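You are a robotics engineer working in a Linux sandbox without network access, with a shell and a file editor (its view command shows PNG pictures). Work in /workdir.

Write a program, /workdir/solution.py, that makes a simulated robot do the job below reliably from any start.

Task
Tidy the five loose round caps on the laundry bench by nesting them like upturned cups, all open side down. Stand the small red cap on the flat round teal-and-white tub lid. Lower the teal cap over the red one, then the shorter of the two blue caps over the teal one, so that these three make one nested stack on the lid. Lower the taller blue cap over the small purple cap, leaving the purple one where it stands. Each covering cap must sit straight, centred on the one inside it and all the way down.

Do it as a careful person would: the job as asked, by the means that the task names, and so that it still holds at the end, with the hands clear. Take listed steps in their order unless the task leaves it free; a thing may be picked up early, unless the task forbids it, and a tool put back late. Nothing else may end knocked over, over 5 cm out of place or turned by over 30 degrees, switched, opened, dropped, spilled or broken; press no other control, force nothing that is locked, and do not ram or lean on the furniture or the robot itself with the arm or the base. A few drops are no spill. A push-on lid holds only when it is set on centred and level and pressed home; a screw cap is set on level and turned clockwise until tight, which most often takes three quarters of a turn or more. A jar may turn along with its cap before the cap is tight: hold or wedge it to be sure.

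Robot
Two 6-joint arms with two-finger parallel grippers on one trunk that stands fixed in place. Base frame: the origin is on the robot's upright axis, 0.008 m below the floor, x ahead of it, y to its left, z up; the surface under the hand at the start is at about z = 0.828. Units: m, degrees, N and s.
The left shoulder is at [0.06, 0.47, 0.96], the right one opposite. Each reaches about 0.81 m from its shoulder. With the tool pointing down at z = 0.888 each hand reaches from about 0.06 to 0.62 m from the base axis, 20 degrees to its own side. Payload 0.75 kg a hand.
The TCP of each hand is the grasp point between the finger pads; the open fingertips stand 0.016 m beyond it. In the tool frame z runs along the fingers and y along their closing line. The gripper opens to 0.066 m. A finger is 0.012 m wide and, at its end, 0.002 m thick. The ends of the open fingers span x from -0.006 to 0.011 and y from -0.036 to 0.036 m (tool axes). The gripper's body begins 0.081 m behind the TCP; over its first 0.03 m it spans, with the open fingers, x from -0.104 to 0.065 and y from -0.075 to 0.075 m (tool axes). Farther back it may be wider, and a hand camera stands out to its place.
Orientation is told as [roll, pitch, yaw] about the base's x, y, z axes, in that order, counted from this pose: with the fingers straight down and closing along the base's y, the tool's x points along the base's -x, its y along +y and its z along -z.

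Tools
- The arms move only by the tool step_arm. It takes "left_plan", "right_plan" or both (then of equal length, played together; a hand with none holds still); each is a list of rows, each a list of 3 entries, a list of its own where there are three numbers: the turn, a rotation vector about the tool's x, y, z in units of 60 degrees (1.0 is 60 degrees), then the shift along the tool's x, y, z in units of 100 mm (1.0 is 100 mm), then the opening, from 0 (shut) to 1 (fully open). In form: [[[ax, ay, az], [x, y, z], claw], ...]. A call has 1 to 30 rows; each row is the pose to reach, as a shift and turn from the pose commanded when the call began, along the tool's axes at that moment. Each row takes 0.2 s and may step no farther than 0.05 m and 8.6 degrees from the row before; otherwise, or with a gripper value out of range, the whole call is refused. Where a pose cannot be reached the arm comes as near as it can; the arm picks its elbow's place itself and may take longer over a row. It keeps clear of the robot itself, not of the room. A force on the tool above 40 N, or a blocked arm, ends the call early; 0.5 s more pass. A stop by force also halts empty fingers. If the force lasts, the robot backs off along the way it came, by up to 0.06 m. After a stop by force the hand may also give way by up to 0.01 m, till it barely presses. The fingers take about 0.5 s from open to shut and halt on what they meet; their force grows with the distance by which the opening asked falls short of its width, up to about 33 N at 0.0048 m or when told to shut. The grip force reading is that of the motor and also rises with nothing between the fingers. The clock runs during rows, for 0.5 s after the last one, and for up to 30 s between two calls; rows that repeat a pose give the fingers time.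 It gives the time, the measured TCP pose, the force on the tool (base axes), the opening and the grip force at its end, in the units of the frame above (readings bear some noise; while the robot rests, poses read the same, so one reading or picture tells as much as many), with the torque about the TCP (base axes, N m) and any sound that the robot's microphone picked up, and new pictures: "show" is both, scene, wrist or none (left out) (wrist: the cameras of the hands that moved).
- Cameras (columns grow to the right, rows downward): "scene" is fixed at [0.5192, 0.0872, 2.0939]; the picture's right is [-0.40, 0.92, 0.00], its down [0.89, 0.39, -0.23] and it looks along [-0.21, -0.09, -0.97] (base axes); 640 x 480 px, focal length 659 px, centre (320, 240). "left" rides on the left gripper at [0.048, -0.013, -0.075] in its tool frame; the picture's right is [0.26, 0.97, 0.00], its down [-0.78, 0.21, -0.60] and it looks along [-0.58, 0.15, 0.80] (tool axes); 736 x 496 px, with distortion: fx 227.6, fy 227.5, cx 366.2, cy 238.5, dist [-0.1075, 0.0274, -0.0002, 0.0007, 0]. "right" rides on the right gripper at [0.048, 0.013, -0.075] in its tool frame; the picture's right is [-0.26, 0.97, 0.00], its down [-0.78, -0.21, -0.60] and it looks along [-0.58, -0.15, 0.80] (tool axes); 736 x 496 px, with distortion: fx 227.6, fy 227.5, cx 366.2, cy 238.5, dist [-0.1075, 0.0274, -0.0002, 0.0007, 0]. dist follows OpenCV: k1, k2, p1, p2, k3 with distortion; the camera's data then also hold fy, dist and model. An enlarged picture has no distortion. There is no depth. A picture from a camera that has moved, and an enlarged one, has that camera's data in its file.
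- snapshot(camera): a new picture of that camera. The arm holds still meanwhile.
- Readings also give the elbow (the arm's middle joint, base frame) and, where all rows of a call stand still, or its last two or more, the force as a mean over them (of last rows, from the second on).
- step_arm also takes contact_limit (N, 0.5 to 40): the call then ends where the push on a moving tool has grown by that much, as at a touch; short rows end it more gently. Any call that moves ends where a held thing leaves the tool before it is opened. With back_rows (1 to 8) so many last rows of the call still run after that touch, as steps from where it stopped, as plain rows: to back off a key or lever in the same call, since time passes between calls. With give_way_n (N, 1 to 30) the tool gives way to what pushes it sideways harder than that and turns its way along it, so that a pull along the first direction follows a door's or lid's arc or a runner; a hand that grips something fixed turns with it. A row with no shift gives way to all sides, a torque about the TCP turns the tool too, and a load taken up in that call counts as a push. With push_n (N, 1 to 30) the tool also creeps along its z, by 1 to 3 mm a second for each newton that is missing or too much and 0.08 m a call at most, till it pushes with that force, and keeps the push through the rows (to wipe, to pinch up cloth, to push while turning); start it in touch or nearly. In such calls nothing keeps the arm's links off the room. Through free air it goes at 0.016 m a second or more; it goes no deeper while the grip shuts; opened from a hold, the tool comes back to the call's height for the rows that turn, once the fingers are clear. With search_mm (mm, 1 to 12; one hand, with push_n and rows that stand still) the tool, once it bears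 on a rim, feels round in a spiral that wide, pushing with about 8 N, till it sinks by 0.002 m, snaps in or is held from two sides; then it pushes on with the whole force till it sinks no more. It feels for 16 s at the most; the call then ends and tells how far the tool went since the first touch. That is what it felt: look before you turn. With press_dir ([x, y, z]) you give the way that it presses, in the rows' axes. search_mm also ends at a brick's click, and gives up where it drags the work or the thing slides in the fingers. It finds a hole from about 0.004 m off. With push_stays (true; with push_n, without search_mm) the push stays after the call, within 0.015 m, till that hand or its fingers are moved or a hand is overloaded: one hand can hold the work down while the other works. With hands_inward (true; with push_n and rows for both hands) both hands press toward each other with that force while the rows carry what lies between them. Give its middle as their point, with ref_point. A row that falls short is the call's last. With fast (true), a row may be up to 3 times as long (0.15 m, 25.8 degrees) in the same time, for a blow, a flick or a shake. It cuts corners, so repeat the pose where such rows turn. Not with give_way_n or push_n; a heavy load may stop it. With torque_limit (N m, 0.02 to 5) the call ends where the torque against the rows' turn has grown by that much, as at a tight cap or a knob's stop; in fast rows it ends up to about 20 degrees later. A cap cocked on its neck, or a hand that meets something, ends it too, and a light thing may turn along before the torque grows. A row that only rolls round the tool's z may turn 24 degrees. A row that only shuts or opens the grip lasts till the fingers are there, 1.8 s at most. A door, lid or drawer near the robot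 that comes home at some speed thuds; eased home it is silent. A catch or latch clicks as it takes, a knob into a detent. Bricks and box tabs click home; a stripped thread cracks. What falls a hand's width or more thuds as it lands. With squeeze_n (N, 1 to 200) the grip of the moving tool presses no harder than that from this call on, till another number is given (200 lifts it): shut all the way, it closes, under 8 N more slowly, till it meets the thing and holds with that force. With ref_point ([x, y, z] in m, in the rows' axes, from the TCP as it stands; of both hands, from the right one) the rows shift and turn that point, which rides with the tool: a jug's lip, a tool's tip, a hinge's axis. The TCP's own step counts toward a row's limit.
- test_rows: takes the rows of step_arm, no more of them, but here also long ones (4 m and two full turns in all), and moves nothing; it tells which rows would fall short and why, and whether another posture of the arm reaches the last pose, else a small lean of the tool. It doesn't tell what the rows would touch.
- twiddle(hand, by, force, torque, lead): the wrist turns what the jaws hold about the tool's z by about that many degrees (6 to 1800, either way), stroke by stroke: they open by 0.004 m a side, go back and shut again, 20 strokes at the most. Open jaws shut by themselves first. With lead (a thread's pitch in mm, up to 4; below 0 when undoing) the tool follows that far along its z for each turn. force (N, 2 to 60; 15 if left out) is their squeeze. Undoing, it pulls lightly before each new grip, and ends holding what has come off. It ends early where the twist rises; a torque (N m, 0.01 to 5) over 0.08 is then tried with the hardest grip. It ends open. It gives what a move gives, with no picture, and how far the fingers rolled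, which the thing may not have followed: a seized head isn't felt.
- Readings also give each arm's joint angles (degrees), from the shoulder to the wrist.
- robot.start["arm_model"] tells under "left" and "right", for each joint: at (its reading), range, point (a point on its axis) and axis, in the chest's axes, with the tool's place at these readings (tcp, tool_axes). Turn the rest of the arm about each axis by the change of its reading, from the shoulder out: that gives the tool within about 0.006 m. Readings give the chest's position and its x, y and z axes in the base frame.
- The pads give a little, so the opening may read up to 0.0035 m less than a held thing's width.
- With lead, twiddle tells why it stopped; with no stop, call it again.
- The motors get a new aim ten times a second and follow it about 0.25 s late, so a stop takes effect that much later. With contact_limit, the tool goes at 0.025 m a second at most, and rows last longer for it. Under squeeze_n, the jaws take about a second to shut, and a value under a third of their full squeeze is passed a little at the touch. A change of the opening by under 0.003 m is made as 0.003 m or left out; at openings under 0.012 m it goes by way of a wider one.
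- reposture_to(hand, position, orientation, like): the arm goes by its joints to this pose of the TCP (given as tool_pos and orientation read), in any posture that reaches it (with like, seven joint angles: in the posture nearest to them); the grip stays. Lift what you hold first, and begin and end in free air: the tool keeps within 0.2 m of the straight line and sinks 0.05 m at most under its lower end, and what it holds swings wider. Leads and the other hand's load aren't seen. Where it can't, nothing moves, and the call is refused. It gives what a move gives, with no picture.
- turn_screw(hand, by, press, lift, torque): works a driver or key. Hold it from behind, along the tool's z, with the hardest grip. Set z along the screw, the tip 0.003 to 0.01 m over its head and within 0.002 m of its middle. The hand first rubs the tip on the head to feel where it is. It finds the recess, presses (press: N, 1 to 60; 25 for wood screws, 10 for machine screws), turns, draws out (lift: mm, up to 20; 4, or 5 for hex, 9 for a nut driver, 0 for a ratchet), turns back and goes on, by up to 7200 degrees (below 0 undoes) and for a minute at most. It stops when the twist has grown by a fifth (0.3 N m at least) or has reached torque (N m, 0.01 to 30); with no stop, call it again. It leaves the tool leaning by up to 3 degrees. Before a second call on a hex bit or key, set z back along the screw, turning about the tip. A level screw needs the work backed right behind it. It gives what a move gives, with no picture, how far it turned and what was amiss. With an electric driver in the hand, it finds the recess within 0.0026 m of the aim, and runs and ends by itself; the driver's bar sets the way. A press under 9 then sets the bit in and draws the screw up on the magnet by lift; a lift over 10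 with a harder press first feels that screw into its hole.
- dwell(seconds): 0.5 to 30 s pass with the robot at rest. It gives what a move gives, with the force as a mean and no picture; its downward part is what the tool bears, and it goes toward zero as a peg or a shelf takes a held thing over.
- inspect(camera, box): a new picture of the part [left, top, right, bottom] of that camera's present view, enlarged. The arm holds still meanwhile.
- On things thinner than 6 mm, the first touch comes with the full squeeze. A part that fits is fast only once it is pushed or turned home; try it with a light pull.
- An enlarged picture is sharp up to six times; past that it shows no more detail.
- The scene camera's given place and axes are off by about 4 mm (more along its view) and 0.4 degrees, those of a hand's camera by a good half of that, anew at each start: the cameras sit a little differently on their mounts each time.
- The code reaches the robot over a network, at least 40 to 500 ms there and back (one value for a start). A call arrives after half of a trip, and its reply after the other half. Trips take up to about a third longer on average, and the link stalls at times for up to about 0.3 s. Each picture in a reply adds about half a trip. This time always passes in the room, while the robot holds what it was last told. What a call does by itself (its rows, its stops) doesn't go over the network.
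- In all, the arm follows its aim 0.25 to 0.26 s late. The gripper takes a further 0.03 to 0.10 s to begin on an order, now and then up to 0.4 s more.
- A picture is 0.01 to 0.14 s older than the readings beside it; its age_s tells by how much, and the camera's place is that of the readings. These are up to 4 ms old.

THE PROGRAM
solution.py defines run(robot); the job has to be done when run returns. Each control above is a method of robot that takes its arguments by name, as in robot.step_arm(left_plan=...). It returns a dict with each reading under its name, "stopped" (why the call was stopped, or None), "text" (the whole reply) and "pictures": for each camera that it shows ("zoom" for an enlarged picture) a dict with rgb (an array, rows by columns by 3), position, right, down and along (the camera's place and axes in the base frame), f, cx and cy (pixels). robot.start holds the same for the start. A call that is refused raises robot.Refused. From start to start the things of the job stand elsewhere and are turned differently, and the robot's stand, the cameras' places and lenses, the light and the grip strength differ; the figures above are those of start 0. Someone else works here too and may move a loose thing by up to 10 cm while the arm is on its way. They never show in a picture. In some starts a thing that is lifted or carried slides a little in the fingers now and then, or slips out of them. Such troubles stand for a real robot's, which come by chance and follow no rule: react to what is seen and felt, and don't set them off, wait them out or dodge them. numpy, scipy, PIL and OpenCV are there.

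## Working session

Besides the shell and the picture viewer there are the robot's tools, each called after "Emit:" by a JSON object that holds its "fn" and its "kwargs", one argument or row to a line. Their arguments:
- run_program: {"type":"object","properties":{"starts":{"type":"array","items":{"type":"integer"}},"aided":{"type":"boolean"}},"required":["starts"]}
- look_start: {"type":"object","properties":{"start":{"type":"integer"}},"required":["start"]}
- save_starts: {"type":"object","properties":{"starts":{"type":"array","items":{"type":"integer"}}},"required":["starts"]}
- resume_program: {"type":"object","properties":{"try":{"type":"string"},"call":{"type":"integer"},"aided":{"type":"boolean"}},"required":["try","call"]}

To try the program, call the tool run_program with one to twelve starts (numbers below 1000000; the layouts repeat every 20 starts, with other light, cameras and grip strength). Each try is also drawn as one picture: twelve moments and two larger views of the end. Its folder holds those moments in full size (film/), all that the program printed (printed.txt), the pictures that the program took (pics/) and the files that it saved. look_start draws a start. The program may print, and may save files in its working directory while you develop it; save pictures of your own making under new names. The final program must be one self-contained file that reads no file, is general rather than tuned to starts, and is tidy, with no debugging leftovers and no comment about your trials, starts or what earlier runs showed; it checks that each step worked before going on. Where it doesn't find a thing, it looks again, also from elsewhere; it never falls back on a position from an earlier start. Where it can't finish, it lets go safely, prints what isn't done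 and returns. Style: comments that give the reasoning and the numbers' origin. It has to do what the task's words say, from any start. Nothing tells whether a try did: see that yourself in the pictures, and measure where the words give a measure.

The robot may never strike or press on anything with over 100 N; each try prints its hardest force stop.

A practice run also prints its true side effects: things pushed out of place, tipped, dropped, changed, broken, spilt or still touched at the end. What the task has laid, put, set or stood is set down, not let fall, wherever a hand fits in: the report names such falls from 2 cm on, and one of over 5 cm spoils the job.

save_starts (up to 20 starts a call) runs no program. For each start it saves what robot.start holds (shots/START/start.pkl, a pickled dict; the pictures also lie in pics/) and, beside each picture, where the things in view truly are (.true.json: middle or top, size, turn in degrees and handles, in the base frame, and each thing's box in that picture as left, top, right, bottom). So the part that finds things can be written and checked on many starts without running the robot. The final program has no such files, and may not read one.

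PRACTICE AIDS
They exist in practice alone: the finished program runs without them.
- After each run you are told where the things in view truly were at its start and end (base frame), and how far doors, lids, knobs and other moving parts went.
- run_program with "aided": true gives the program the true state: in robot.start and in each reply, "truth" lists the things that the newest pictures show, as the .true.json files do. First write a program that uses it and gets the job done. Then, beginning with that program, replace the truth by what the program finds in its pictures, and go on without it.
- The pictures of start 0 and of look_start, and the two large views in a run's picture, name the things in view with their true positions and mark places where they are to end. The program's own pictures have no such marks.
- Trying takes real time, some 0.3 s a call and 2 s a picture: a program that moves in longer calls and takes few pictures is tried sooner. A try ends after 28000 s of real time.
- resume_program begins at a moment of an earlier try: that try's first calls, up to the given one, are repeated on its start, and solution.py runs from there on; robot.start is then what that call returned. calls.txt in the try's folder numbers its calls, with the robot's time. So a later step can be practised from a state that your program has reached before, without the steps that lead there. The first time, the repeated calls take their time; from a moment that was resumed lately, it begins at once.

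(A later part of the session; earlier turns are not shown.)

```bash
                                  self.held_pose(arm)))
        if fresh:
            foot, _ = match(view, SHAPES[below], expected, 35 * MM, screens)
            shift = np.array([20, 20, 2 if arm.has_looked else 20]) * MM
            tilt = (1 if arm.has_looked else 6) * DEG
        else:
            foot, shift, tilt = expected, np.array([1, 1, 0.5]) * MM, 0.2 * DEG
        pose, share = fit_thing(view, below, Pose(LEVEL, foot), shift, tilt,
                                WIDE if fresh else NARROW, screens if name == below else
                                screens + [SHAPES[name].parts[0].points + self.at[name]
                                           + foot - self.at[below]])
        if name != below:
            pose, offset, share = fit_stack(view, name, pose, self.at[name] - self.at[below],
                                            shift, tilt, screens)
        if share < SEEN:
            if self.held and name == below and not fresh and (
                    self.held_pose(arm).foot - expected)[2] < 0.7 * SHAPES[name].height:
                return expected  # it has gone out of sight inside its cover
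            raise Trouble(f"the {name} one is not where it was")
        if name != below:
            self.at[name] = self.at[below] + offset
        # What stands on the bench is upright: the tilt that was seen is the hand's own.
        upright, tool = righting(pose.axes[:, 2]), arm.tool
        arm.bend = arm.reading.axes.T @ upright @ tool.axes
        arm.shift = tool.foot + upright @ (pose.foot - tool.foot) - self.at[below]
        arm.has_looked = True
        return self.at[name] + arm.shift

    # ---- handling

    def pick(self, arm, cap, lean):
        """Come down round the cap, correcting at each stop: the widest leaves 4 mm a side."""
        swing = self.best_swing(arm, cap, self.at[cap], lean)[1]
        foot = self.at[cap] + arm.shift

        def aim(rise):
            axes = arm.leaning(foot, lean, swing)
            return foot + UP * (self.grip_height(cap) + rise) - axes @ PINCH, axes

        arm.move(*aim(110 * MM - self.grip_height(cap)), FAST)
        arm.settle(*aim(55 * MM), FAST / 2, within=3 * MM)
        foot = self.watch(arm, cap, fresh=True)
        arm.settle(*aim(36 * MM))
        foot = self.watch(arm, cap, fresh=True)
        for rise in (32, 14, 0):
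            arm.settle(*aim(rise * MM))
            foot = self.watch(arm, cap)
        if np.linalg.norm(aim(0)[0] - arm.tool.foot) > 1.5 * MM:
            arm.settle(*aim(0))
        arm.grip(0.0)
        if abs(arm.opening - 2 * SHAPES[cap].radius + 2 * MM) > 5 * MM:
            raise Trouble(f"the fingers did not shut on the {cap} cap")
        self.held = cap
        self.note_hold(arm, Pose(LEVEL, foot))

    def aim_held(self, arm, foot, swing):
        """The tool's place and axes that stand the held cap upright with its rim at foot."""
        axes = righting(self.held_pose(arm).axes[:, 2]) @ arm.tool.axes
        heading = np.arctan2(-axes[0, 1], axes[1, 1])
        axes = turn(UP * ((arm.bearing(foot) + swing) * DEG - heading)) @ axes
        return foot - axes @ self.hold.foot, axes

    def carry(self, arm, goal, swing):
        """Lift the held cap no higher than the things on its way ask for, and take it there."""
        load = np.vstack([BODY, *fingers(np.vstack([FINGERTIP, KNUCKLE]), arm.opening),
                          placed(SHAPES[self.held].parts[0].points[:96:4], self.hold),
                          self.hold.foot])
        start = arm.tool
        place, axes = self.aim_held(arm, goal, swing)
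        above = np.r_[start.foot[:2], place[2]]
        ends = placed(load, Pose(start.axes, above)), placed(load, Pose(axes, place))
        swept = np.vstack(np.linspace(*ends, 20)) - arm.shift
        rise = 0.0
        while self.room(swept + UP * rise, [self.held]) < CLEAR - MM:
            rise += 2 * MM
        if above[2] + rise > start.foot[2] + 2 * MM:
            arm.settle(above + UP * rise, start.axes, 2 * SLOW, within=2 * MM)
        arm.settle(place + UP * rise, axes, FAST / 2, within=2 * MM)

    def lower(self, arm, base, swing):
        """Lower the held cap round its base in stages, centring it anew after each."""
        floor = LID_FLOOR if base == "lid" else 0.0
        top = 0.0 if base == "lid" else SHAPES[base].height
        seat = self.at[base] + arm.shift + UP * floor
        for _ in range(24):
            error = self.held_pose(arm).foot - seat
            height, centred = error[2], flat(error) < 0.9 * MM
            if height < 0.7 * MM and centred:
                return
            if height > top + 7 * MM or (height > top + MM and not centred):
                goal = top + 4 * MM  # line up just over the opening
            elif height > 4.5 * MM or not centred:
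                goal = max(height - 12 * MM, 3 * MM)
            else:
                goal = -MM  # the arm is soft: this presses with about a newton
            if goal > 0:
                arm.settle(*self.aim_held(arm, seat + UP * goal, swing))
            else:
                arm.move(*self.aim_held(arm, seat + UP * goal, swing), SLOW / 2)
            seat = self.watch(arm, base) + UP * floor
        raise Trouble(f"the {self.held} cap does not go down")

    def place(self, arm, cap, base, lean):
        swing = self.best_swing(arm, cap, self.at[base], lean)[1]
        if swing is None:
            raise Trouble(f"the {base} one is out of reach")
        # Stop short of the base first, where the held cap does not hide it yet.
        back = (self.at[cap] - self.at[base]) * [1, 1, 0]
        short = SHAPES[cap].radius + SHAPES[base].radius + 25 * MM
        if flat(back) > 20 * MM:
            beside = self.at[base] + back * min(1, short / flat(back))
            self.carry(arm, beside + arm.shift + UP * CLEAR, swing)
            self.watch(arm, base, fresh=True)
        self.carry(arm, self.at[base] + arm.shift + UP * (SHAPES[base].height + CLEAR), swing)
        self.watch(arm, base, fresh=True)
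        self.lower(arm, base, swing)
        arm.grip(1.0)
        self.held = None

    def withdraw(self, arm):
        """Open the hand, raise it straight off whatever it stands round, and park it."""
        self.held = None
        if arm.claw < 1:
            arm.grip(1.0)
        if arm.command is None:
            up = UP @ arm.reading.axes
            arm.step([[[0, 0, 0], (up * 0.05 * k).tolist(), 1.0] for k in range(1, 25)])
            arm.reposture(arm.reading)
        if flat(arm.reading.foot - arm.home) < 30 * MM:
            return
        free = self.bench + arm.shift[2] + 110 * MM
        for rise, pace in ((30 * MM, SLOW), (np.inf, FAST / 2)):
            rise = min(rise, free - arm.reading.foot[2])
            if rise > 0:
                arm.move(arm.reading.foot + UP * rise, arm.tool.axes, pace)
        arm.move(arm.home, TOOL_DOWN, FAST)

    def work(self):
        for arm in self.arms:
            arm.reposture(Pose(TOOL_DOWN, arm.home))
        for arm in self.arms:
            arm.find_camera()
        for _ in range(10):
            try:
                for arm in self.arms:
                    self.withdraw(arm)
                self.survey()
                if not self.undone():
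                    return
                cap, base = self.undone()[0]
                if cap not in self.seen or base not in self.at:
                    raise Trouble(f"the {cap} cap or its place is not in sight")
                arm, lean = self.plan(cap, base)
                self.pick(arm, cap, lean)
                self.place(arm, cap, base, lean)
            except Trouble as trouble:
                print("Looking again:", trouble)


def run(robot):
    job = Job(robot)
    job.work()
    for cap, base in job.undone():
        print(f"Not done: the {cap} cap is not seated on the {base} one.")
E
cat > dev/tail.py <<'E'


# ======== DEV TAIL
import pickle, os, time
_LOG=[];_N={'zoom':0};_TR={}
_SZ={(0.036,0.028):'red',(0.112,0.01):'lid',(0.05,0.036):'teal',(0.058,0.04):'short blue',(0.057,0.052):'tall blue',(0.04,0.024):'purple'}
np.set_printoptions(linewidth=200,suppress=True,precision=1)
_F=None
def _p(*a):
    print(*a,file=_F,flush=True)
class _Spy:
    def __init__(s,r): s.r=r;s.start=r.start;s.Refused=r.Refused;s.n=0
    def __getattr__(s,k):
        def f(**kw):
            rep=getattr(s.r,k)(**kw);s.n+=1;_N['call']=s.n
            if 't' in rep:_N['t']=rep['t']
            for c,p in rep.get('pictures',{}).items():
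                if c=='zoom': p['idx']=_N['zoom'];_N['zoom']+=1
            for t in rep.get('truth') or []:
                if t['name']=='lid':
                    n=_SZ.get((t['size'][0],t['size'][2]));_TR[n]=t
            if rep.get('stopped') or 'sound' in rep.get('text','').lower(): _p('  !!',s.n,k,rep['stopped'],[l for l in rep['text'].split('\n') if 'ound' in l])
            return rep
        return f
_vi=View.__init__
def _vinit(s,picture,camera=None):
    _vi(s,picture,camera);s.meta={k:v for k,v in picture.items() if k!='rgb'}
View.__init__=_vinit
def _wrapfit(fn,kind):
    def f(view,*a):
        r=fn(view,*a);_LOG.append((kind,view.meta,(view.axes,view.position),[tuple(x) if isinstance(x,Pose) else x for x in a],[tuple(x) if isinstance(x,Pose) else x for x in r],dict(_TR),_N.get('ctx')))
        _p('     fit',len(_LOG)-1,kind,a[0],'z%d'%view.meta['idx'],'d',(r[0].foot-a[1].foot)*1e3,'tilt',r[0].axes[:2,2]/DEG,'q %.2f'%r[-1],r[1]*1e3 if kind=='stack' else '')
        return r
    return f
fit_thing=_wrapfit(fit_thing,'thing');fit_stack=_wrapfit(fit_stack,'stack')
def _after(cls,name,fn):
    o=getattr(cls,name)
    def f(s,*a,**k):
        old=_N.get('ctx');_N['ctx']=name
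        try:r=o(s,*a,**k)
        except Trouble as e:
            _p('  TROUBLE in',name,e);raise
        finally:_N['ctx']=old
        fn(s,r,*a,**k);return r
    setattr(cls,name,f)
def _tr(n): return (np.array(_TR[n]['centre'])*1e3,_TR[n]['tilt']) if n in _TR else ''
def _w(s,r,arm,name,*a,**k):
    _p('  watch c%d t%.0f'%(_N['call'],_N['t']),name,'shift',arm.shift*1e3,'bend',turn_vector(arm.bend)/DEG,*(('err',(s.held_pose(arm).foot-r)*1e3,'hold',s.hold.foot*1e3,s.hold.axes[:2,2]/DEG,'op %.1f'%(arm.opening*1e3),*_tr(s.held)) if s.held else ('pinch',(placed(PINCH,arm.tool)-r)*1e3)),*_tr(name))
_after(Job,'watch',_w)
_after(Job,'watch_held',lambda *a:0)
_after(Job,'survey',lambda s,r,*a,**k:_p('SURVEY c%d'%_N['call'],{n:(s.at[n]*1e3).round(1).tolist() for n in sorted(s.seen)},'off',[(c,round(flat(s.at[c]-s.at[b])*1e3,1)) for c,b in STEPS if c in s.at and b in s.at]))
_after(Job,'plan',lambda s,r,*a:_p('PLAN',a,r[0].side,r[1:]))
_after(Arm,'grip',lambda s,r,*a:_p('  GRIP c%d'%_N['call'],a,s.opening,s.joints))
_after(Arm,'find_camera',lambda s,r:_p('MOUNT',(s.lens.position-s.mount.foot)*1e3))
_run=run
def run(robot):
    global _F
    _F=open('dbg.txt','w');_LOG.clear();_N['zoom']=0;t=time.process_time()
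    try:_run(_Spy(robot))
    finally:
        pickle.dump(_LOG,open('fits.pkl','wb'));_F.close()
        L=open('dbg.txt').read().split('\n');print([l[l.index('off'):] for l in L if l.startswith('SURVEY')][-1:],'plans',sum(l.startswith('PLAN') for l in L),'zooms',_N['zoom'],'cpu',round(time.process_time()-t))
E
cat dev/main.py dev/tail.py > solution.py; python3 -c "import solution"
```

```text
(no output)
```

Emit:
{"fn": "run_program", "kwargs": {
  "starts": [0],
  "aided": true
}}

```text
start 0: the program ran to its end; ended at 554 s after 408 calls; force stops 0; side effects: detergent/cap is still touched; picture: runs/006_start0/film.png
truly, at the start (base frame, m): lid middle [0.357, 0.13, 0.842], turned -96.0 degrees; lid middle [0.444, 0.009, 0.833], turned -96.0 degrees; lid middle [0.464, 0.178, 0.846], turned -96.0 degrees; lid middle [0.455, -0.163, 0.848], turned -96.0 degrees; lid middle [0.339, -0.21, 0.854], turned -96.0 degrees; lid middle [0.333, -0.089, 0.84], turned -96.0 degrees; rack light button middle [0.542, -0.399, 0.844], slid to -0.0 (shut 0.0, open 0.002); rack down button middle [0.567, -0.4, 0.844], slid to -0.0 (shut 0.0, open 0.002); rack stop button middle [0.592, -0.401, 0.844], slid to -0.0 (shut 0.0, open 0.002); drying rack remote middle [0.583, -0.409, 0.836], turned -92.0 degrees; rack up button middle [0.617, -0.402, 0.844], slid to -0.0 (shut 0.0, open 0.002)
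truly, at the end (base frame, m): lid middle [0.463, 0.0, 0.852], turned -124.0 degrees; lid middle [0.462, 0.0, 0.833], turned -97.0 degrees; lid middle [0.467, -0.001, 0.856], turned -127.0 degrees; lid middle [0.467, 0.0, 0.858], turned -109.0 degrees; lid middle [0.339, -0.21, 0.854], turned -96.0 degrees; lid middle [0.333, -0.089, 0.84], turned -96.0 degrees; hand towel middle [0.762, 0.011, 0.831], its own corners [[0.571, 0.185, 0.832], [0.544, -0.115, 0.832], [0.945, -0.155, 0.833], [0.972, 0.145, 0.832]], 100% lying open; rack light button middle [0.542, -0.399, 0.844], slid to -0.0 (shut 0.0, open 0.002); plastic hanger middle [0.712, 0.397, 0.831], turned -96.0 degrees; rack down button middle [0.567, -0.4, 0.844], slid to -0.0 (shut 0.0, open 0.002); sock middle [0.724, -0.307, 0.833], its own corners (two of the hem, then the upper outer ends) [[0.597, -0.162, 0.837], [0.652, -0.361, 0.831], [0.894, -0.411, 0.831], [0.903, -0.331, 0.833]], the middle of its top edge [0.679, -0.28, 0.831], 100% lying open; rack stop button middle [0.592, -0.401, 0.844], slid to -0.0 (shut 0.0, open 0.002); drying rack remote middle [0.583, -0.409, 0.836], turned -92.0 degrees; rack up button middle [0.617, -0.402, 0.844], slid to -0.0 (shut 0.0, open 0.002)
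truly, parts that move: rack light button slides from 0 (shut) to 2 (open) mm: -0 at the start, -0 to -0 on the way, -0 at the end; rack down button slides from 0 (shut) to 2 (open) mm: -0 at the start, -0 to -0 on the way, -0 at the end; rack stop button slides from 0 (shut) to 2 (open) mm: -0 at the start, -0 to -0 on the way, -0 at the end; rack up button slides from 0 (shut) to 2 (open) mm: -0 at the start, -0 to -0 on the way, -0 at the end; fan swing button slides from 0 (shut) to 2 (open) mm: -0 at the start, -0 to -0 on the way, -0 at the end; fan speed button slides from 0 (shut) to 2 (open) mm: -0 at the start, -0 to -0 on the way, -0 at the end; fan remote power button slides from 0 (shut) to 2 (open) mm: -0 at the start, -0 to -0 on the way, -0 at the end
Looking again: the lid one is not where it was
Looking again: the red cap does not go down
Looking again: the teal cap does not go down
Looking again: the short blue one is not where it was
Looking again: the short blue one is not where it was
Looking again: the short blue one is not where it was
Looking again: the short blue one is not where it was
Looking again: the short blue one is not where it was
Looking again: the short blue one is not where it was
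Looking again: the short blue cap does not go down
Not done: the teal cap is not seated on the red one.
Not done: the short blue cap is not seated on the teal one.
Not done: the tall blue cap is not seated on the purple one.
["off [('red', 2.7), ('teal', 1.4), ('short blue', 148.1), ('tall blue', 125.5)]"] plans 10 zooms 161 cpu 24
```

```bash
cd /workdir && cat dev/main.py
```

```text
"""Nest the five caps: red, teal and short blue on the tub lid, tall blue over purple.

The scene camera gives a map of the bench and checks every finished step.  The arm's
readings are off by millimetres and degrees, while the tightest pair of caps leaves
about 2 mm all round, so all fine work is steered by the hand's own camera, in which
fingers, held cap and target are measured against one another.  The hand leans
outward: that is what lets it reach the lid, and its camera then looks in under the
held cap.

Lengths are metres and joint angles degrees, except where a name or comment says mm.
"""
from collections import namedtuple

import cv2
import numpy as np
from scipy.ndimage import gaussian_filter1d, uniform_filter1d
from scipy.spatial.transform import Rotation

MM = 0.001
DEG = np.pi / 180
UP = np.array([0.0, 0.0, 1.0])
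LEVEL = np.eye(3)
TOOL_DOWN = np.diag([-1.0, 1.0, -1.0])  # the tool's axes at orientation [0, 0, 0]


class Trouble(Exception):
    """A step went otherwise than planned; the bench has to be looked over afresh."""


def turn(vector):
    return Rotation.from_rotvec(vector).as_matrix()


def turn_vector(matrix):
    return Rotation.from_matrix(matrix).as_rotvec()


def righting(axis):
    """The smallest turn that stands this axis upright."""
    return Rotation.align_vectors([UP], [axis])[0].as_matrix()


def flat(vector):
    """The horizontal length of a vector."""
    return float(np.hypot(vector[0], vector[1]))


# ---------------------------------------------------------------------------- shapes

# A convex piece of a thing.  sign is 1 where the colour lies inside its outline and -1
# where it lies outside; a piece hides the pieces of its own and of higher layers.
Part = namedtuple("Part", "points colour sign layer")
Shape = namedtuple("Shape", "radius height parts")
Pose = namedtuple("Pose", "axes foot")  # foot: the middle of the rim that it stands on


def rings(profile_mm):
    """Points on a body of revolution, from (radius, height) pairs."""
    a = np.linspace(0, 2 * np.pi, 96, endpoint=False)
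    return MM * np.vstack([np.c_[r * np.cos(a), r * np.sin(a), np.full_like(a, z)]
                           for r, z in profile_mm])


def cup(foot, top, height, fillet):
    """An upturned cup with these radii at foot and top and a rounded top edge (mm)."""
    arc = np.linspace(0, np.pi / 2, 5)
    edge = zip(top - fillet * (1 - np.cos(arc)), height - fillet * (1 - np.sin(arc)))
    return rings([(foot, 0.3), *edge])


def cap_shape(colour, radius, height, foot, top, fillet):
    parts = [Part(cup(foot, top, height, fillet), colour, 1, 0)]
    if foot < radius:  # a bead runs round the rim
        parts.append(Part(rings([(radius, 0.3), (radius, 1.5)]), colour, 1, 0))
    return Shape(radius * MM, height * MM, parts)


# Sizes in mm: radius and height, then the wall's radius at foot and top and the
# rounding of the top edge, as measured in enlarged side views.
LID_FLOOR = 8.4 * MM  # the lid's flat middle, which bears the white label
SHAPES = {
    "lid": Shape(56 * MM, 9.6 * MM, [Part(cup(56, 56, 9.6, 1.2), "teal", 1, 2),
                                     Part(rings([(40.4, LID_FLOOR / MM)]), "teal", -1, 1)]),
    "red": cap_shape("red", 18, 28, 17.7, 17.7, 2.0),
    "teal": cap_shape("teal", 25, 36, 24.6, 24.5, 1.3),
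    "purple": cap_shape("purple", 20, 24, 19.7, 19.6, 2.0),
    "short blue": cap_shape("blue", 29, 40, 28.6, 28.5, 1.3),
    "tall blue": cap_shape("blue", 28.5, 52, 28.5, 27.2, 3.8),
}
STEPS = [("red", "lid"), ("teal", "red"), ("short blue", "teal"), ("tall blue", "purple")]

# Corners of the last 20 mm of a finger, in tool axes with y counted from its tip's
# inner edge, as the hand camera shows them at different openings.
FINGERTIP = MM * np.array([(8.5, 0, 16), (-1.5, 0, 16), (8.5, 2.3, 16), (-1.5, 2.3, 16),
                           (11.6, 2.1, -4), (-8.9, 2.1, -4), (11.6, 14, -4), (-8.9, 14, -4)])
KNUCKLE = MM * np.array([(x, y, -45) for x in (-24, 32) for y in (6, 38)])
# The underside of the gripper's body (81 mm behind the TCP, 75 mm to either side) and
# of the camera, which stands out to x = 65 mm.
BODY = MM * np.array([(35, y, z) for y in range(-75, 76, 25) for z in (-81, -111)]
                     + [(65, y, z) for y in (-25, 0, 25) for z in (-75, -95)])
PINCH = MM * np.array([2, 0, 6])  # the middle of the pads, 10 mm behind their tips


def fingers(points, opening):
    """These points of a finger on both fingers, in tool axes."""
    return [(points + [0, opening / 2, 0]) * [1, side, 1] for side in (1, -1)]


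def placed(points, pose):
    return points @ pose.axes.T + pose.foot


# ---------------------------------------------------------------------------- seeing

# Middle and half width of each plastic's hue, in degrees in the plane of log colour
# ratios, which does not change with brightness.  The bench's wood lies near 40.
HUES = {"red": (-3, 20), "teal": (172, 26), "blue": (222, 24), "purple": (282, 36)}
# How far an edge is sought from the expected outline in the passes of a fit.
WIDE = MM * np.array([7, 7, 5, 4, 3, 2, 1.2, 1.2])
NARROW = MM * np.array([3, 2, 1.2, 1.2])
# The share of its outline that has to be matched for a thing to count as seen.  Glossy
# walls mirror the bench, so even a perfect fit may lack a third of it.
SEEN = 0.45


def camera_pose(picture):
    axes = np.c_[picture["right"], picture["down"], picture["along"]]
    return Pose(Rotation.from_matrix(axes).as_matrix(), np.array(picture["position"], float))


class View:
    """A picture with its camera.  A ray is a point of the undistorted picture at f = 1."""

    def __init__(self, picture, camera=None):
        self.axes, self.position = camera or camera_pose(picture)
        self.f = picture["f"]
        self.centre = np.array([picture["cx"], picture["cy"]]) - 0.5
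        self.dist = (0, 0) if picture.get("dist") is None else picture["dist"][:2]
        rgb = cv2.GaussianBlur(picture["rgb"].astype(np.float32), (0, 0), 0.8) + 6
        self.size = np.array(rgb.shape[1::-1])
        self.root = np.sqrt(rgb)  # evens out the grain between light and shade
        r, g, b = cv2.split(np.log(rgb))
        self.chroma, self.hue = cv2.cartToPolar(r - (g + b) / 2, 0.866 * (g - b),
                                                angleInDegrees=True)
        self.tints = {}

    def tint(self, colour):
        """How much each pixel has of this colour, from 0 to 1."""
        if colour not in self.tints:
            if colour == "dark":
                level = 2 * np.log(self.root).mean(2)
                tint = np.clip((np.percentile(level, 70) - level - 0.2) / 0.5, 0, 1)
            else:
                # A colour cast gives grey a chroma up to 0.12; the plastics have about 0.6.
                middle, half = HUES[colour]
                off = np.abs((self.hue - middle + 180) % 360 - 180)
                tint = (np.clip((half - off) / 8 + 0.5, 0, 1)
                        * np.clip((self.chroma - 0.12) / 0.5, 0, 1))
            self.tints[colour] = tint.astype(np.float32)
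        return self.tints[colour]

    def rays(self, points):
        """The rays to these points, and the points' depths."""
        local = (np.atleast_2d(points) - self.position) @ self.axes
        depth = np.maximum(local[:, 2], MM)
        return local[:, :2] / depth[:, None], depth

    def pixels(self, rays):
        r2 = (rays ** 2).sum(-1, keepdims=True)
        return rays * (1 + self.dist[0] * r2 + self.dist[1] * r2 ** 2) * self.f + self.centre

    def shows(self, rays):
        at = self.pixels(rays)
        return ((at > 1) & (at < self.size - 2)).all(-1)

    def sample(self, image, rays):
        at = self.pixels(rays).astype(np.float32)
        return cv2.remap(image, at[..., 0], at[..., 1], cv2.INTER_LINEAR,
                         borderMode=cv2.BORDER_REPLICATE)

    def hull(self, points):
        """Those points of a convex body that lie on its outline, in order."""
        points = points[self.rays(points)[1] > 8 * MM]
        if len(points) < 3:
            return points[:0]
        rays = (1000 * self.rays(points)[0]).astype(np.float32)
        return points[cv2.convexHull(rays, returnPoints=False)[:, 0]]

    def outline(self, hull):
        """A point every 0.8 mm round a hull, with the outward normals in the picture."""
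        loop = np.vstack([hull, hull[:1]])
        run = np.r_[0, np.cumsum(np.linalg.norm(np.diff(loop, axis=0), axis=1))]
        at = np.arange(0, run[-1], 0.8 * MM)
        points = np.stack([np.interp(at, run, c) for c in loop.T], 1)
        rays = self.rays(points)[0]
        normals = (np.roll(rays, -1, 0) - np.roll(rays, 1, 0))[:, ::-1] * [1, -1]
        return points, normals / (np.linalg.norm(normals, axis=1, keepdims=True) + 1e-12)

    def covered(self, hull, points, margin):
        """Which points appear inside this hull or within the margin of it."""
        if not len(hull):
            return np.zeros(len(points), bool)
        polygon = (1000 * self.rays(hull)[0]).astype(np.float32)
        rays, depth = self.rays(points)
        inside = [cv2.pointPolygonTest(polygon, ray, True) for ray in (1000 * rays).tolist()]
        return np.array(inside) / 1000 * depth > -margin

    def box(self, points, margin):
        """The part of the picture to enlarge so that it holds these points."""
        rays, depth = self.rays(points)
        at = np.clip(self.pixels(rays), 0, self.size)
        span = np.ptp(at, axis=0) + 2 * margin * self.f / np.median(depth)
        size = self.size * np.clip((span / self.size).max(), 1 / 6, 0.7)
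        corner = np.clip((at.min(0) + at.max(0) - size) / 2, 0, self.size - size)
        return [int(v) for v in (*corner, *(corner + size))]


def match(view, shape, foot, within, screens=()):
    """Slide a standing thing over its level to where its colour fills its outline best.

    The view has to be free of distortion.  Gives the new foot and the contrast there:
    1 for full colour inside and none around, 0 for nothing.
    """
    points = shape.parts[0].points
    rise = UP * shape.height / 2
    start, depth = view.rays(foot + rise)
    scale = min(1.0, depth[0] / view.f / MM)  # 1 mm a pixel is fine enough here

    def polygon(body):
        return np.int32(np.round(view.pixels(view.rays(view.hull(body))[0]) * scale))

    tint = cv2.resize(view.tint(shape.parts[0].colour), None, fx=scale, fy=scale,
                      interpolation=cv2.INTER_AREA) - 0.3
    for screen in screens:
        if len(view.hull(screen)):
            cv2.fillPoly(tint, [polygon(screen)], 0)
    for _ in range(3):
        corners = np.clip(polygon(points + foot), -50, np.array(tint.shape[::-1]) + 50)
        origin = corners.min(0) - 5
        w, h = corners.max(0) - origin + 6
        body = np.zeros((h, w), np.float32)
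        for part in shape.parts:
            cv2.fillPoly(body, [np.int32(polygon(part.points + foot) - origin)], max(part.sign, 0))
        template = 2 * body - cv2.dilate(body, np.ones((9, 9)))
        padded = cv2.copyMakeBorder(tint, h, h, w, w, cv2.BORDER_CONSTANT, value=0)
        score = cv2.matchTemplate(padded, template, cv2.TM_CCORR) + 0.3 * template.sum()
        shifts = np.dstack(np.indices(score.shape)[::-1]) - (w, h) - origin
        rays = view.rays(foot + rise)[0] + shifts / scale / view.f
        score[np.linalg.norm(rays - start, axis=2) * depth > within] = -np.inf
        best = np.unravel_index(score.argmax(), score.shape)
        ray = view.axes @ np.r_[rays[best], 1]
        if not np.isfinite(score[best]) or ray[2] > -0.1:
            return foot, 0.0
        foot = view.position + ray * (foot + rise - view.position)[2] / ray[2] - rise
    return foot, score[best] / max(body.sum(), 1)


def find_edges(view, part, points, normals, reach):
    """Along each normal, the sharpest step near which the part's colour ends."""
    rays, depth = view.rays(points)
    step = 0.5 * np.median(depth) / view.f
    band = max(int(1.3 * MM / step), 5) | 1
    half = int(reach / step) + 2 + 4 * band
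    offsets = np.arange(-half, half + 1) * step * part.sign
    lines = rays[:, None] + normals[:, None] * (offsets / depth[:, None])[..., None]
    tint = uniform_filter1d(view.sample(view.tint(part.colour), lines), band, axis=1)
    # A wall seen at a grazing angle loses its colour some millimetres short of its edge.
    near, *deeper = (np.roll(tint, k * band + band // 2 + 1, 1) for k in range(3))
    drop = np.maximum(near, 0.7 * np.maximum(*deeper)) - np.roll(tint, -band // 2 - 1, 1)
    slope = np.linalg.norm(
        gaussian_filter1d(view.sample(view.root, lines), 1.2, axis=1, order=1), axis=2)
    score = slope * np.clip(drop + 0.05, 0, 0.35)
    best = score[:, 4 * band:-4 * band].argmax(1) + 4 * band
    row = np.arange(len(best))
    for _ in range(2):
        best += np.argmax([slope[row, best + k] for k in (-1, 0, 1)], axis=0) - 1
    low, peak, high = (slope[row, best + k] for k in (-1, 0, 1))
    between = np.clip(0.5 * (high - low) / np.maximum(2 * peak - low - high, 1e-9), -1, 1)
    found = rays + normals * ((offsets[best] + between * step * part.sign) / depth)[:, None]
    return found, (drop[row, best] > 0.03) & (peak > 0.08) & view.shows(found)


def visible_edges(view, parts, poses, screens, reach):
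    """The edges found along the unhidden outlines, and how many points were tried."""
    hulls = [view.hull(placed(part.points, pose)) for part, pose in zip(parts, poses)]
    edges, tried = [], 0
    for i, (part, pose) in enumerate(zip(parts, poses)):
        if not len(hulls[i]):
            continue
        points, normals = view.outline(hulls[i])
        free = view.shows(view.rays(points)[0])
        for j, other in enumerate(parts):
            if j != i and other.layer <= part.layer:
                free &= ~view.covered(hulls[j], points, 1.5 * MM * (other.layer < part.layer))
        for screen in screens:
            free &= ~view.covered(view.hull(screen), points, 1.5 * MM)
        if free.any():
            points, normals = points[free], normals[free]
            found, good = find_edges(view, part, points, normals, reach)
            edges.append((i, (points[good] - pose.foot) @ pose.axes, normals[good], found[good]))
            tried += len(points)
    return edges, tried


def misses(view, edges, poses):
    """How far each outline point lies from its edge, as a length at the thing."""
    out = [np.zeros(0)]
    for i, points, normals, found in edges:
        rays, depth = view.rays(placed(points, poses[i]))
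        out.append(((rays - found) * normals).sum(1) * depth)
    return np.concatenate(out)


def fit(view, parts, poses_at, spread, reaches, screens=()):
    """Move the parts till their outlines lie on the picture's edges.

    poses_at(x) gives the parts' poses; x is expected to be zero within spread.  Gives x
    and the share of the outline that ends within 0.4 mm (the ribs' depth) of an edge.
    """
    x = np.zeros(len(spread))
    stiffness = np.diag(np.array(spread) ** -2.0)
< truncated lines 323-587 >
...  self.seen = set()  # the things that the last survey showed
        self.held = None  # the name of the cap in the hand
        self.hold = None  # its pose in tool axes

    # ---- the scene camera

    def on_lid(self, foot):
        return flat(foot - self.at["lid"]) < 30 * MM

    def standing(self, foot):
        """This foot at the height of what it stands on."""
        return np.r_[foot[:2], self.bench + LID_FLOOR * self.on_lid(foot)]

    def close_up(self, scene, foot):
        box = scene.box(foot + 20 * MM * UP, 68 * MM)
        return View(self.robot.inspect(camera="scene", box=box)["pictures"]["zoom"])

    def survey_lid(self, scene):
        foot, _ = match(scene, SHAPES["lid"], np.r_[BENCH_MIDDLE[:2], self.bench], BENCH_RADIUS)
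        pose, share = fit_thing(self.close_up(scene, foot), "lid", Pose(LEVEL, foot),
                                [30 * MM] * 3, 0.01 * DEG, WIDE)
        if share < SEEN:
            return
        self.seen.add("lid")
        if "lid" not in self.at:
            self.bench = pose.foot[2]
            self.at["lid"] = pose.foot
        # Keep one bench height, so that surveys compare; what stands on the lid goes with it.
        sight = pose.foot - scene.position
        moved = pose.foot + sight * (self.bench - pose.foot[2]) / sight[2] - self.at["lid"]
        for name in [name for name, foot in self.at.items() if self.on_lid(foot)]:
            self.at[name] = self.at[name] + moved

    def survey_caps(self, scene, names):
        """Find the caps of one colour; the two blue ones are told apart by their outlines."""
        shape, screens, fits = SHAPES[names[0]], [], []
        for spot in range(len(names)):
            foot, contrast = match(scene, shape, np.r_[BENCH_MIDDLE[:2], self.bench],
                                   BENCH_RADIUS, screens)
            if contrast < 0.25:
                break
            screens.append(shape.parts[0].points + foot)
            view = self.close_up(scene, foot)
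            for name in names:
                pose, share = fit_thing(view, name, Pose(LEVEL, self.standing(foot)),
                                        [10 * MM, 10 * MM, 0.01 * MM], 0.01 * DEG, WIDE[2:])
                fits.append((share, spot, name, pose.foot))
        while fits:
            share, spot, name, foot = max(fits, key=lambda f: f[0])
            fits = [f for f in fits if f[1] != spot and f[2] != name]
            if share > SEEN:
                self.at[name] = foot
                self.seen.add(name)

    def survey(self):
        scene = View(self.robot.snapshot(camera="scene")["pictures"]["scene"])
        self.seen = set()
        self.survey_lid(scene)
        if "lid" not in self.at:
            raise Trouble("the lid is not in sight")
        for names in (["red"], ["teal"], ["purple"], ["short blue", "tall blue"]):
            self.survey_caps(scene, names)

    def undone(self):
        """The steps that the map shows to be open, in their order."""
        def done(cap, base):
            if cap not in self.at or base not in self.at:
                return False
            off = flat(self.at[cap] - self.at[base])
            return off < ON_LID if base == "lid" else off < CENTRED and base not in self.seen

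        return [step for step in STEPS if not done(*step)]

    # ---- planning

    @staticmethod
    def grip_height(cap):
        """The pads take a cap just under its rounded top edge, the tips clear of the bench."""
        return SHAPES[cap].height * 0.7 - MM

    def room(self, points, but):
        """The least distance from these points of the map to the things on the bench."""
        gaps = [np.inf]
        for name in set(self.at) - set(but):
            offsets = points - self.at[name]
            aside = np.hypot(offsets[:, 0], offsets[:, 1]) - SHAPES[name].radius
            gaps.append(np.maximum(aside, offsets[:, 2] - SHAPES[name].height).min())
        return min(gaps)

    def best_swing(self, arm, cap, foot, lean):
        """The least swing that leaves the open hand room at this foot, with that room."""
        hand = np.vstack([BODY, *fingers(np.vstack([FINGERTIP, KNUCKLE]), 0.066)])
        here = [name for name, at in self.at.items() if flat(at - foot) < 15 * MM] + ["lid", cap]
        best = (-np.inf, None)
        for swing in SWINGS:
            axes = arm.leaning(foot, lean, swing)
            place = foot + UP * self.grip_height(cap) - axes @ PINCH
            room = min(self.room(placed(hand, Pose(axes, place)), here), CLEAR)
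            if room > best[0] and all(arm.at_ease(axes, place + arm.shift + UP * rise)
                                      for rise in (0, 60 * MM)):
                best = (room, swing)
        return best

    def plan(self, cap, base):
        """The arm and lean that suit both ends of the way: the cap keeps its lean in the hand."""
        ends = self.at[cap], self.at[base]
        best = (2 * MM, None, None)
        for arm in sorted(self.arms, key=lambda a: flat(ends[0] - a.shoulder)):
            for lean in LEANS:
                room = min(self.best_swing(arm, cap, end, lean)[0] for end in ends)
                if room >= CLEAR:
                    return arm, lean
                if room > best[0]:
                    best = (room, arm, lean)
        if best[1] is None:
            raise Trouble(f"no hand can take the {cap} cap to its place")
        return best[1:]

    # ---- the hand camera

    def held_pose(self, arm):
        return Pose(arm.tool.axes @ self.hold.axes, placed(self.hold.foot, arm.tool))

    def note_hold(self, arm, pose):
        self.hold = Pose(arm.tool.axes.T @ pose.axes, (pose.foot - arm.tool.foot) @ arm.tool.axes)

    def watch_held(self, arm, view):
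        """Measure anew how the cap sits in the fingers, as it may have slid."""
        for reaches in (NARROW, WIDE):
            pose, share = fit_thing(view, self.held, self.held_pose(arm), [5 * MM] * 3,
                                    5 * DEG, reaches)
            if share > SEEN + 0.15 * (reaches is NARROW):
                self.note_hold(arm, pose)
                return
        raise Trouble(f"the {self.held} cap is not seen between the fingers")

    def watch(self, arm, name, fresh=False):
        """Look at a standing thing, and at the held cap; gives the thing's foot as read.

        fresh: the hand has come some way, so the thing has to be sought first.  Otherwise
        it is tracked, and the last estimate stands for as much as is hidden of it.
        """
        below = "lid" if self.on_lid(self.at[name]) else name
        expected = self.at[below] + arm.shift
        bodies = [SHAPES[n].parts[0].points + self.at[n] + arm.shift for n in {name, below}]
        if self.held:
            bodies.append(placed(SHAPES[self.held].parts[0].points, self.held_pose(arm)))
        view = arm.look(np.vstack(bodies), (25 if fresh else 8) * MM)
        screens = arm.finger_screens()
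        if self.held:
            self.watch_held(arm, view)
            screens.append(placed(np.vstack([part.points for part in SHAPES[self.held].parts]),
                                  self.held_pose(arm)))
        if fresh:
            foot, _ = match(view, SHAPES[below], expected, 35 * MM, screens)
            shift = np.array([20, 20, 2 if arm.has_looked else 20]) * MM
            tilt = (1 if arm.has_looked else 6) * DEG
        else:
            foot, shift, tilt = expected, np.array([1, 1, 0.5]) * MM, 0.2 * DEG
        pose, share = fit_thing(view, below, Pose(LEVEL, foot), shift, tilt,
                                WIDE if fresh else NARROW, screens if name == below else
                                screens + [SHAPES[name].parts[0].points + self.at[name]
                                           + foot - self.at[below]])
        if name != below:
            pose, offset, share = fit_stack(view, name, pose, self.at[name] - self.at[below],
                                            shift, tilt, screens)
        if share < SEEN:
            if self.held and name == below and not fresh and (
                    self.held_pose(arm).foot - expected)[2] < 0.7 * SHAPES[name].height:
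                return expected  # it has gone out of sight inside its cover
            raise Trouble(f"the {name} one is not where it was")
        if name != below:
            self.at[name] = self.at[below] + offset
        # What stands on the bench is upright: the tilt that was seen is the hand's own.
        upright, tool = righting(pose.axes[:, 2]), arm.tool
        arm.bend = arm.reading.axes.T @ upright @ tool.axes
        arm.shift = tool.foot + upright @ (pose.foot - tool.foot) - self.at[below]
        arm.has_looked = True
        return self.at[name] + arm.shift

    # ---- handling

    def pick(self, arm, cap, lean):
        """Come down round the cap, correcting at each stop: the widest leaves 4 mm a side."""
        swing = self.best_swing(arm, cap, self.at[cap], lean)[1]
        foot = self.at[cap] + arm.shift

        def aim(rise):
            axes = arm.leaning(foot, lean, swing)
            return foot + UP * (self.grip_height(cap) + rise) - axes @ PINCH, axes

        arm.move(*aim(110 * MM - self.grip_height(cap)), FAST)
        arm.settle(*aim(55 * MM), FAST / 2, within=3 * MM)
        foot = self.watch(arm, cap, fresh=True)
        arm.settle(*aim(36 * MM))
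        foot = self.watch(arm, cap, fresh=True)
        for rise in (32, 14, 0):
            arm.settle(*aim(rise * MM))
            foot = self.watch(arm, cap)
        if np.linalg.norm(aim(0)[0] - arm.tool.foot) > 1.5 * MM:
            arm.settle(*aim(0))
        arm.grip(0.0)
        if abs(arm.opening - 2 * SHAPES[cap].radius + 2 * MM) > 5 * MM:
            raise Trouble(f"the fingers did not shut on the {cap} cap")
        self.held = cap
        self.note_hold(arm, Pose(LEVEL, foot))

    def aim_held(self, arm, foot, swing):
        """The tool's place and axes that stand the held cap upright with its rim at foot."""
        axes = righting(self.held_pose(arm).axes[:, 2]) @ arm.tool.axes
        heading = np.arctan2(-axes[0, 1], axes[1, 1])
        axes = turn(UP * ((arm.bearing(foot) + swing) * DEG - heading)) @ axes
        return foot - axes @ self.hold.foot, axes

    def carry(self, arm, goal, swing):
        """Lift the held cap no higher than the things on its way ask for, and take it there."""
        load = np.vstack([BODY, *fingers(np.vstack([FINGERTIP, KNUCKLE]), arm.opening),
                          placed(SHAPES[self.held].parts[0].points[:96:4], self.hold),
                          self.hold.foot])
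        start = arm.tool
        place, axes = self.aim_held(arm, goal, swing)
        above = np.r_[start.foot[:2], place[2]]
        ends = placed(load, Pose(start.axes, above)), placed(load, Pose(axes, place))
        swept = np.vstack(np.linspace(*ends, 20)) - arm.shift
        rise = 0.0
        while self.room(swept + UP * rise, [self.held]) < CLEAR - MM:
            rise += 2 * MM
        if above[2] + rise > start.foot[2] + 2 * MM:
            arm.settle(above + UP * rise, start.axes, 2 * SLOW, within=2 * MM)
        arm.settle(place + UP * rise, axes, FAST / 2, within=2 * MM)

    def lower(self, arm, base, swing):
        """Lower the held cap round its base in stages, centring it anew after each."""
        floor = LID_FLOOR if base == "lid" else 0.0
        top = 0.0 if base == "lid" else SHAPES[base].height
        seat = self.at[base] + arm.shift + UP * floor
        for _ in range(24):
            error = self.held_pose(arm).foot - seat
            height, centred = error[2], flat(error) < 0.9 * MM
            if height < 0.7 * MM and centred:
                return
            if height > top + 7 * MM or (height > top + MM and not centred):
                goal = top + 4 * MM  # line up just over the opening
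            elif height > 4.5 * MM or not centred:
                goal = max(height - 12 * MM, 3 * MM)
            else:
                goal = -MM  # the arm is soft: this presses with about a newton
            if goal > 0:
                arm.settle(*self.aim_held(arm, seat + UP * goal, swing))
            else:
                arm.move(*self.aim_held(arm, seat + UP * goal, swing), SLOW / 2)
            seat = self.watch(arm, base) + UP * floor
        raise Trouble(f"the {self.held} cap does not go down")

    def place(self, arm, cap, base, lean):
        swing = self.best_swing(arm, cap, self.at[base], lean)[1]
        if swing is None:
            raise Trouble(f"the {base} one is out of reach")
        # Stop short of the base first, where the held cap does not hide it yet.
        back = (self.at[cap] - self.at[base]) * [1, 1, 0]
        short = SHAPES[cap].radius + SHAPES[base].radius + 25 * MM
        if flat(back) > 20 * MM:
            beside = self.at[base] + back * min(1, short / flat(back))
            self.carry(arm, beside + arm.shift + UP * CLEAR, swing)
            self.watch(arm, base, fresh=True)
        self.carry(arm, self.at[base] + arm.shift + UP * (SHAPES[base].height + CLEAR), swing)
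        self.watch(arm, base, fresh=True)
        self.lower(arm, base, swing)
        arm.grip(1.0)
        self.held = None

    def withdraw(self, arm):
        """Open the hand, raise it straight off whatever it stands round, and park it."""
        self.held = None
        if arm.claw < 1:
            arm.grip(1.0)
        if arm.command is None:
            up = UP @ arm.reading.axes
            arm.step([[[0, 0, 0], (up * 0.05 * k).tolist(), 1.0] for k in range(1, 25)])
            arm.reposture(arm.reading)
        if flat(arm.reading.foot - arm.home) < 30 * MM:
            return
        free = self.bench + arm.shift[2] + 110 * MM
        for rise, pace in ((30 * MM, SLOW), (np.inf, FAST / 2)):
            rise = min(rise, free - arm.reading.foot[2])
            if rise > 0:
                arm.move(arm.reading.foot + UP * rise, arm.tool.axes, pace)
        arm.move(arm.home, TOOL_DOWN, FAST)

    def work(self):
        for arm in self.arms:
            arm.reposture(Pose(TOOL_DOWN, arm.home))
        for arm in self.arms:
            arm.find_camera()
        for _ in range(10):
            try:
                for arm in self.arms:
                    self.withdraw(arm)
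                self.survey()
                if not self.undone():
                    return
                cap, base = self.undone()[0]
                if cap not in self.seen or base not in self.at:
                    raise Trouble(f"the {cap} cap or its place is not in sight")
                arm, lean = self.plan(cap, base)
                self.pick(arm, cap, lean)
                self.place(arm, cap, base, lean)
            except Trouble as trouble:
                print("Looking again:", trouble)


def run(robot):
    job = Job(robot)
    job.work()
    for cap, base in job.undone():
        print(f"Not done: the {cap} cap is not seated on the {base} one.")
```

```bash
cd /workdir && cat dev/tail.py; ls runs/006_start0; cat runs/006_start0/printed.txt; wc runs/006_start0/dbg.txt
```

```text
# ======== DEV TAIL
import pickle, os, time
_LOG=[];_N={'zoom':0};_TR={}
_SZ={(0.036,0.028):'red',(0.112,0.01):'lid',(0.05,0.036):'teal',(0.058,0.04):'short blue',(0.057,0.052):'tall blue',(0.04,0.024):'purple'}
np.set_printoptions(linewidth=200,suppress=True,precision=1)
_F=None
def _p(*a):
    print(*a,file=_F,flush=True)
class _Spy:
    def __init__(s,r): s.r=r;s.start=r.start;s.Refused=r.Refused;s.n=0
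    def __getattr__(s,k):
        def f(**kw):
            rep=getattr(s.r,k)(**kw);s.n+=1;_N['call']=s.n
            if 't' in rep:_N['t']=rep['t']
            for c,p in rep.get('pictures',{}).items():
                if c=='zoom': p['idx']=_N['zoom'];_N['zoom']+=1
            for t in rep.get('truth') or []:
                if t['name']=='lid':
                    n=_SZ.get((t['size'][0],t['size'][2]));_TR[n]=t
            if rep.get('stopped') or 'sound' in rep.get('text','').lower(): _p('  !!',s.n,k,rep['stopped'],[l for l in rep['text'].split('\n') if 'ound' in l])
            return rep
        return f
_vi=View.__init__
def _vinit(s,picture,camera=None):
    _vi(s,picture,camera);s.meta={k:v for k,v in picture.items() if k!='rgb'}
View.__init__=_vinit
def _wrapfit(fn,kind):
    def f(view,*a):
        r=fn(view,*a);_LOG.append((kind,view.meta,(view.axes,view.position),[tuple(x) if isinstance(x,Pose) else x for x in a],[tuple(x) if isinstance(x,Pose) else x for x in r],dict(_TR),_N.get('ctx')))
        _p('     fit',len(_LOG)-1,kind,a[0],'z%d'%view.meta['idx'],'d',(r[0].foot-a[1].foot)*1e3,'tilt',r[0].axes[:2,2]/DEG,'q %.2f'%r[-1],r[1]*1e3 if kind=='stack' else '')
        return r
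    return f
fit_thing=_wrapfit(fit_thing,'thing');fit_stack=_wrapfit(fit_stack,'stack')
def _after(cls,name,fn):
    o=getattr(cls,name)
    def f(s,*a,**k):
        old=_N.get('ctx');_N['ctx']=name
        try:r=o(s,*a,**k)
        except Trouble as e:
            _p('  TROUBLE in',name,e);raise
        finally:_N['ctx']=old
        fn(s,r,*a,**k);return r
    setattr(cls,name,f)
def _tr(n): return (np.array(_TR[n]['centre'])*1e3,_TR[n]['tilt']) if n in _TR else ''
def _w(s,r,arm,name,*a,**k):
    _p('  watch c%d t%.0f'%(_N['call'],_N['t']),name,'shift',arm.shift*1e3,'bend',turn_vector(arm.bend)/DEG,*(('err',(s.held_pose(arm).foot-r)*1e3,'hold',s.hold.foot*1e3,s.hold.axes[:2,2]/DEG,'op %.1f'%(arm.opening*1e3),*_tr(s.held)) if s.held else ('pinch',(placed(PINCH,arm.tool)-r)*1e3)),*_tr(name))
_after(Job,'watch',_w)
_after(Job,'watch_held',lambda *a:0)
_after(Job,'survey',lambda s,r,*a,**k:_p('SURVEY c%d'%_N['call'],{n:(s.at[n]*1e3).round(1).tolist() for n in sorted(s.seen)},'off',[(c,round(flat(s.at[c]-s.at[b])*1e3,1)) for c,b in STEPS if c in s.at and b in s.at]))
_after(Job,'plan',lambda s,r,*a:_p('PLAN',a,r[0].side,r[1:]))
_after(Arm,'grip',lambda s,r,*a:_p('  GRIP c%d'%_N['call'],a,s.opening,s.joints))
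_after(Arm,'find_camera',lambda s,r:_p('MOUNT',(s.lens.position-s.mount.foot)*1e3))
_run=run
def run(robot):
    global _F
    _F=open('dbg.txt','w');_LOG.clear();_N['zoom']=0;t=time.process_time()
    try:_run(_Spy(robot))
    finally:
        pickle.dump(_LOG,open('fits.pkl','wb'));_F.close()
        L=open('dbg.txt').read().split('\n');print([l[l.index('off'):] for l in L if l.startswith('SURVEY')][-1:],'plans',sum(l.startswith('PLAN') for l in L),'zooms',_N['zoom'],'cpu',round(time.process_time()-t))
calls.txt
dbg.txt
film
film.png
fits.pkl
pics
printed.txt
solution.py
Looking again: the lid one is not where it was
Looking again: the red cap does not go down
Looking again: the teal cap does not go down
Looking again: the short blue one is not where it was
Looking again: the short blue one is not where it was
Looking again: the short blue one is not where it was
Looking again: the short blue one is not where it was
Looking again: the short blue one is not where it was
Looking again: the short blue one is not where it was
Looking again: the short blue cap does not go down
Not done: the teal cap is not seated on the red one.
Not done: the short blue cap is not seated on the teal one.
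Not done: the tall blue cap is not seated on the purple one.
["off [('red', 2.7), ('teal', 1.4), ('short blue', 148.1), ('tall blue', 125.5)]"] plans 10 zooms 161 cpu 24
  452  8810 42984 runs/006_start0/dbg.txt
```

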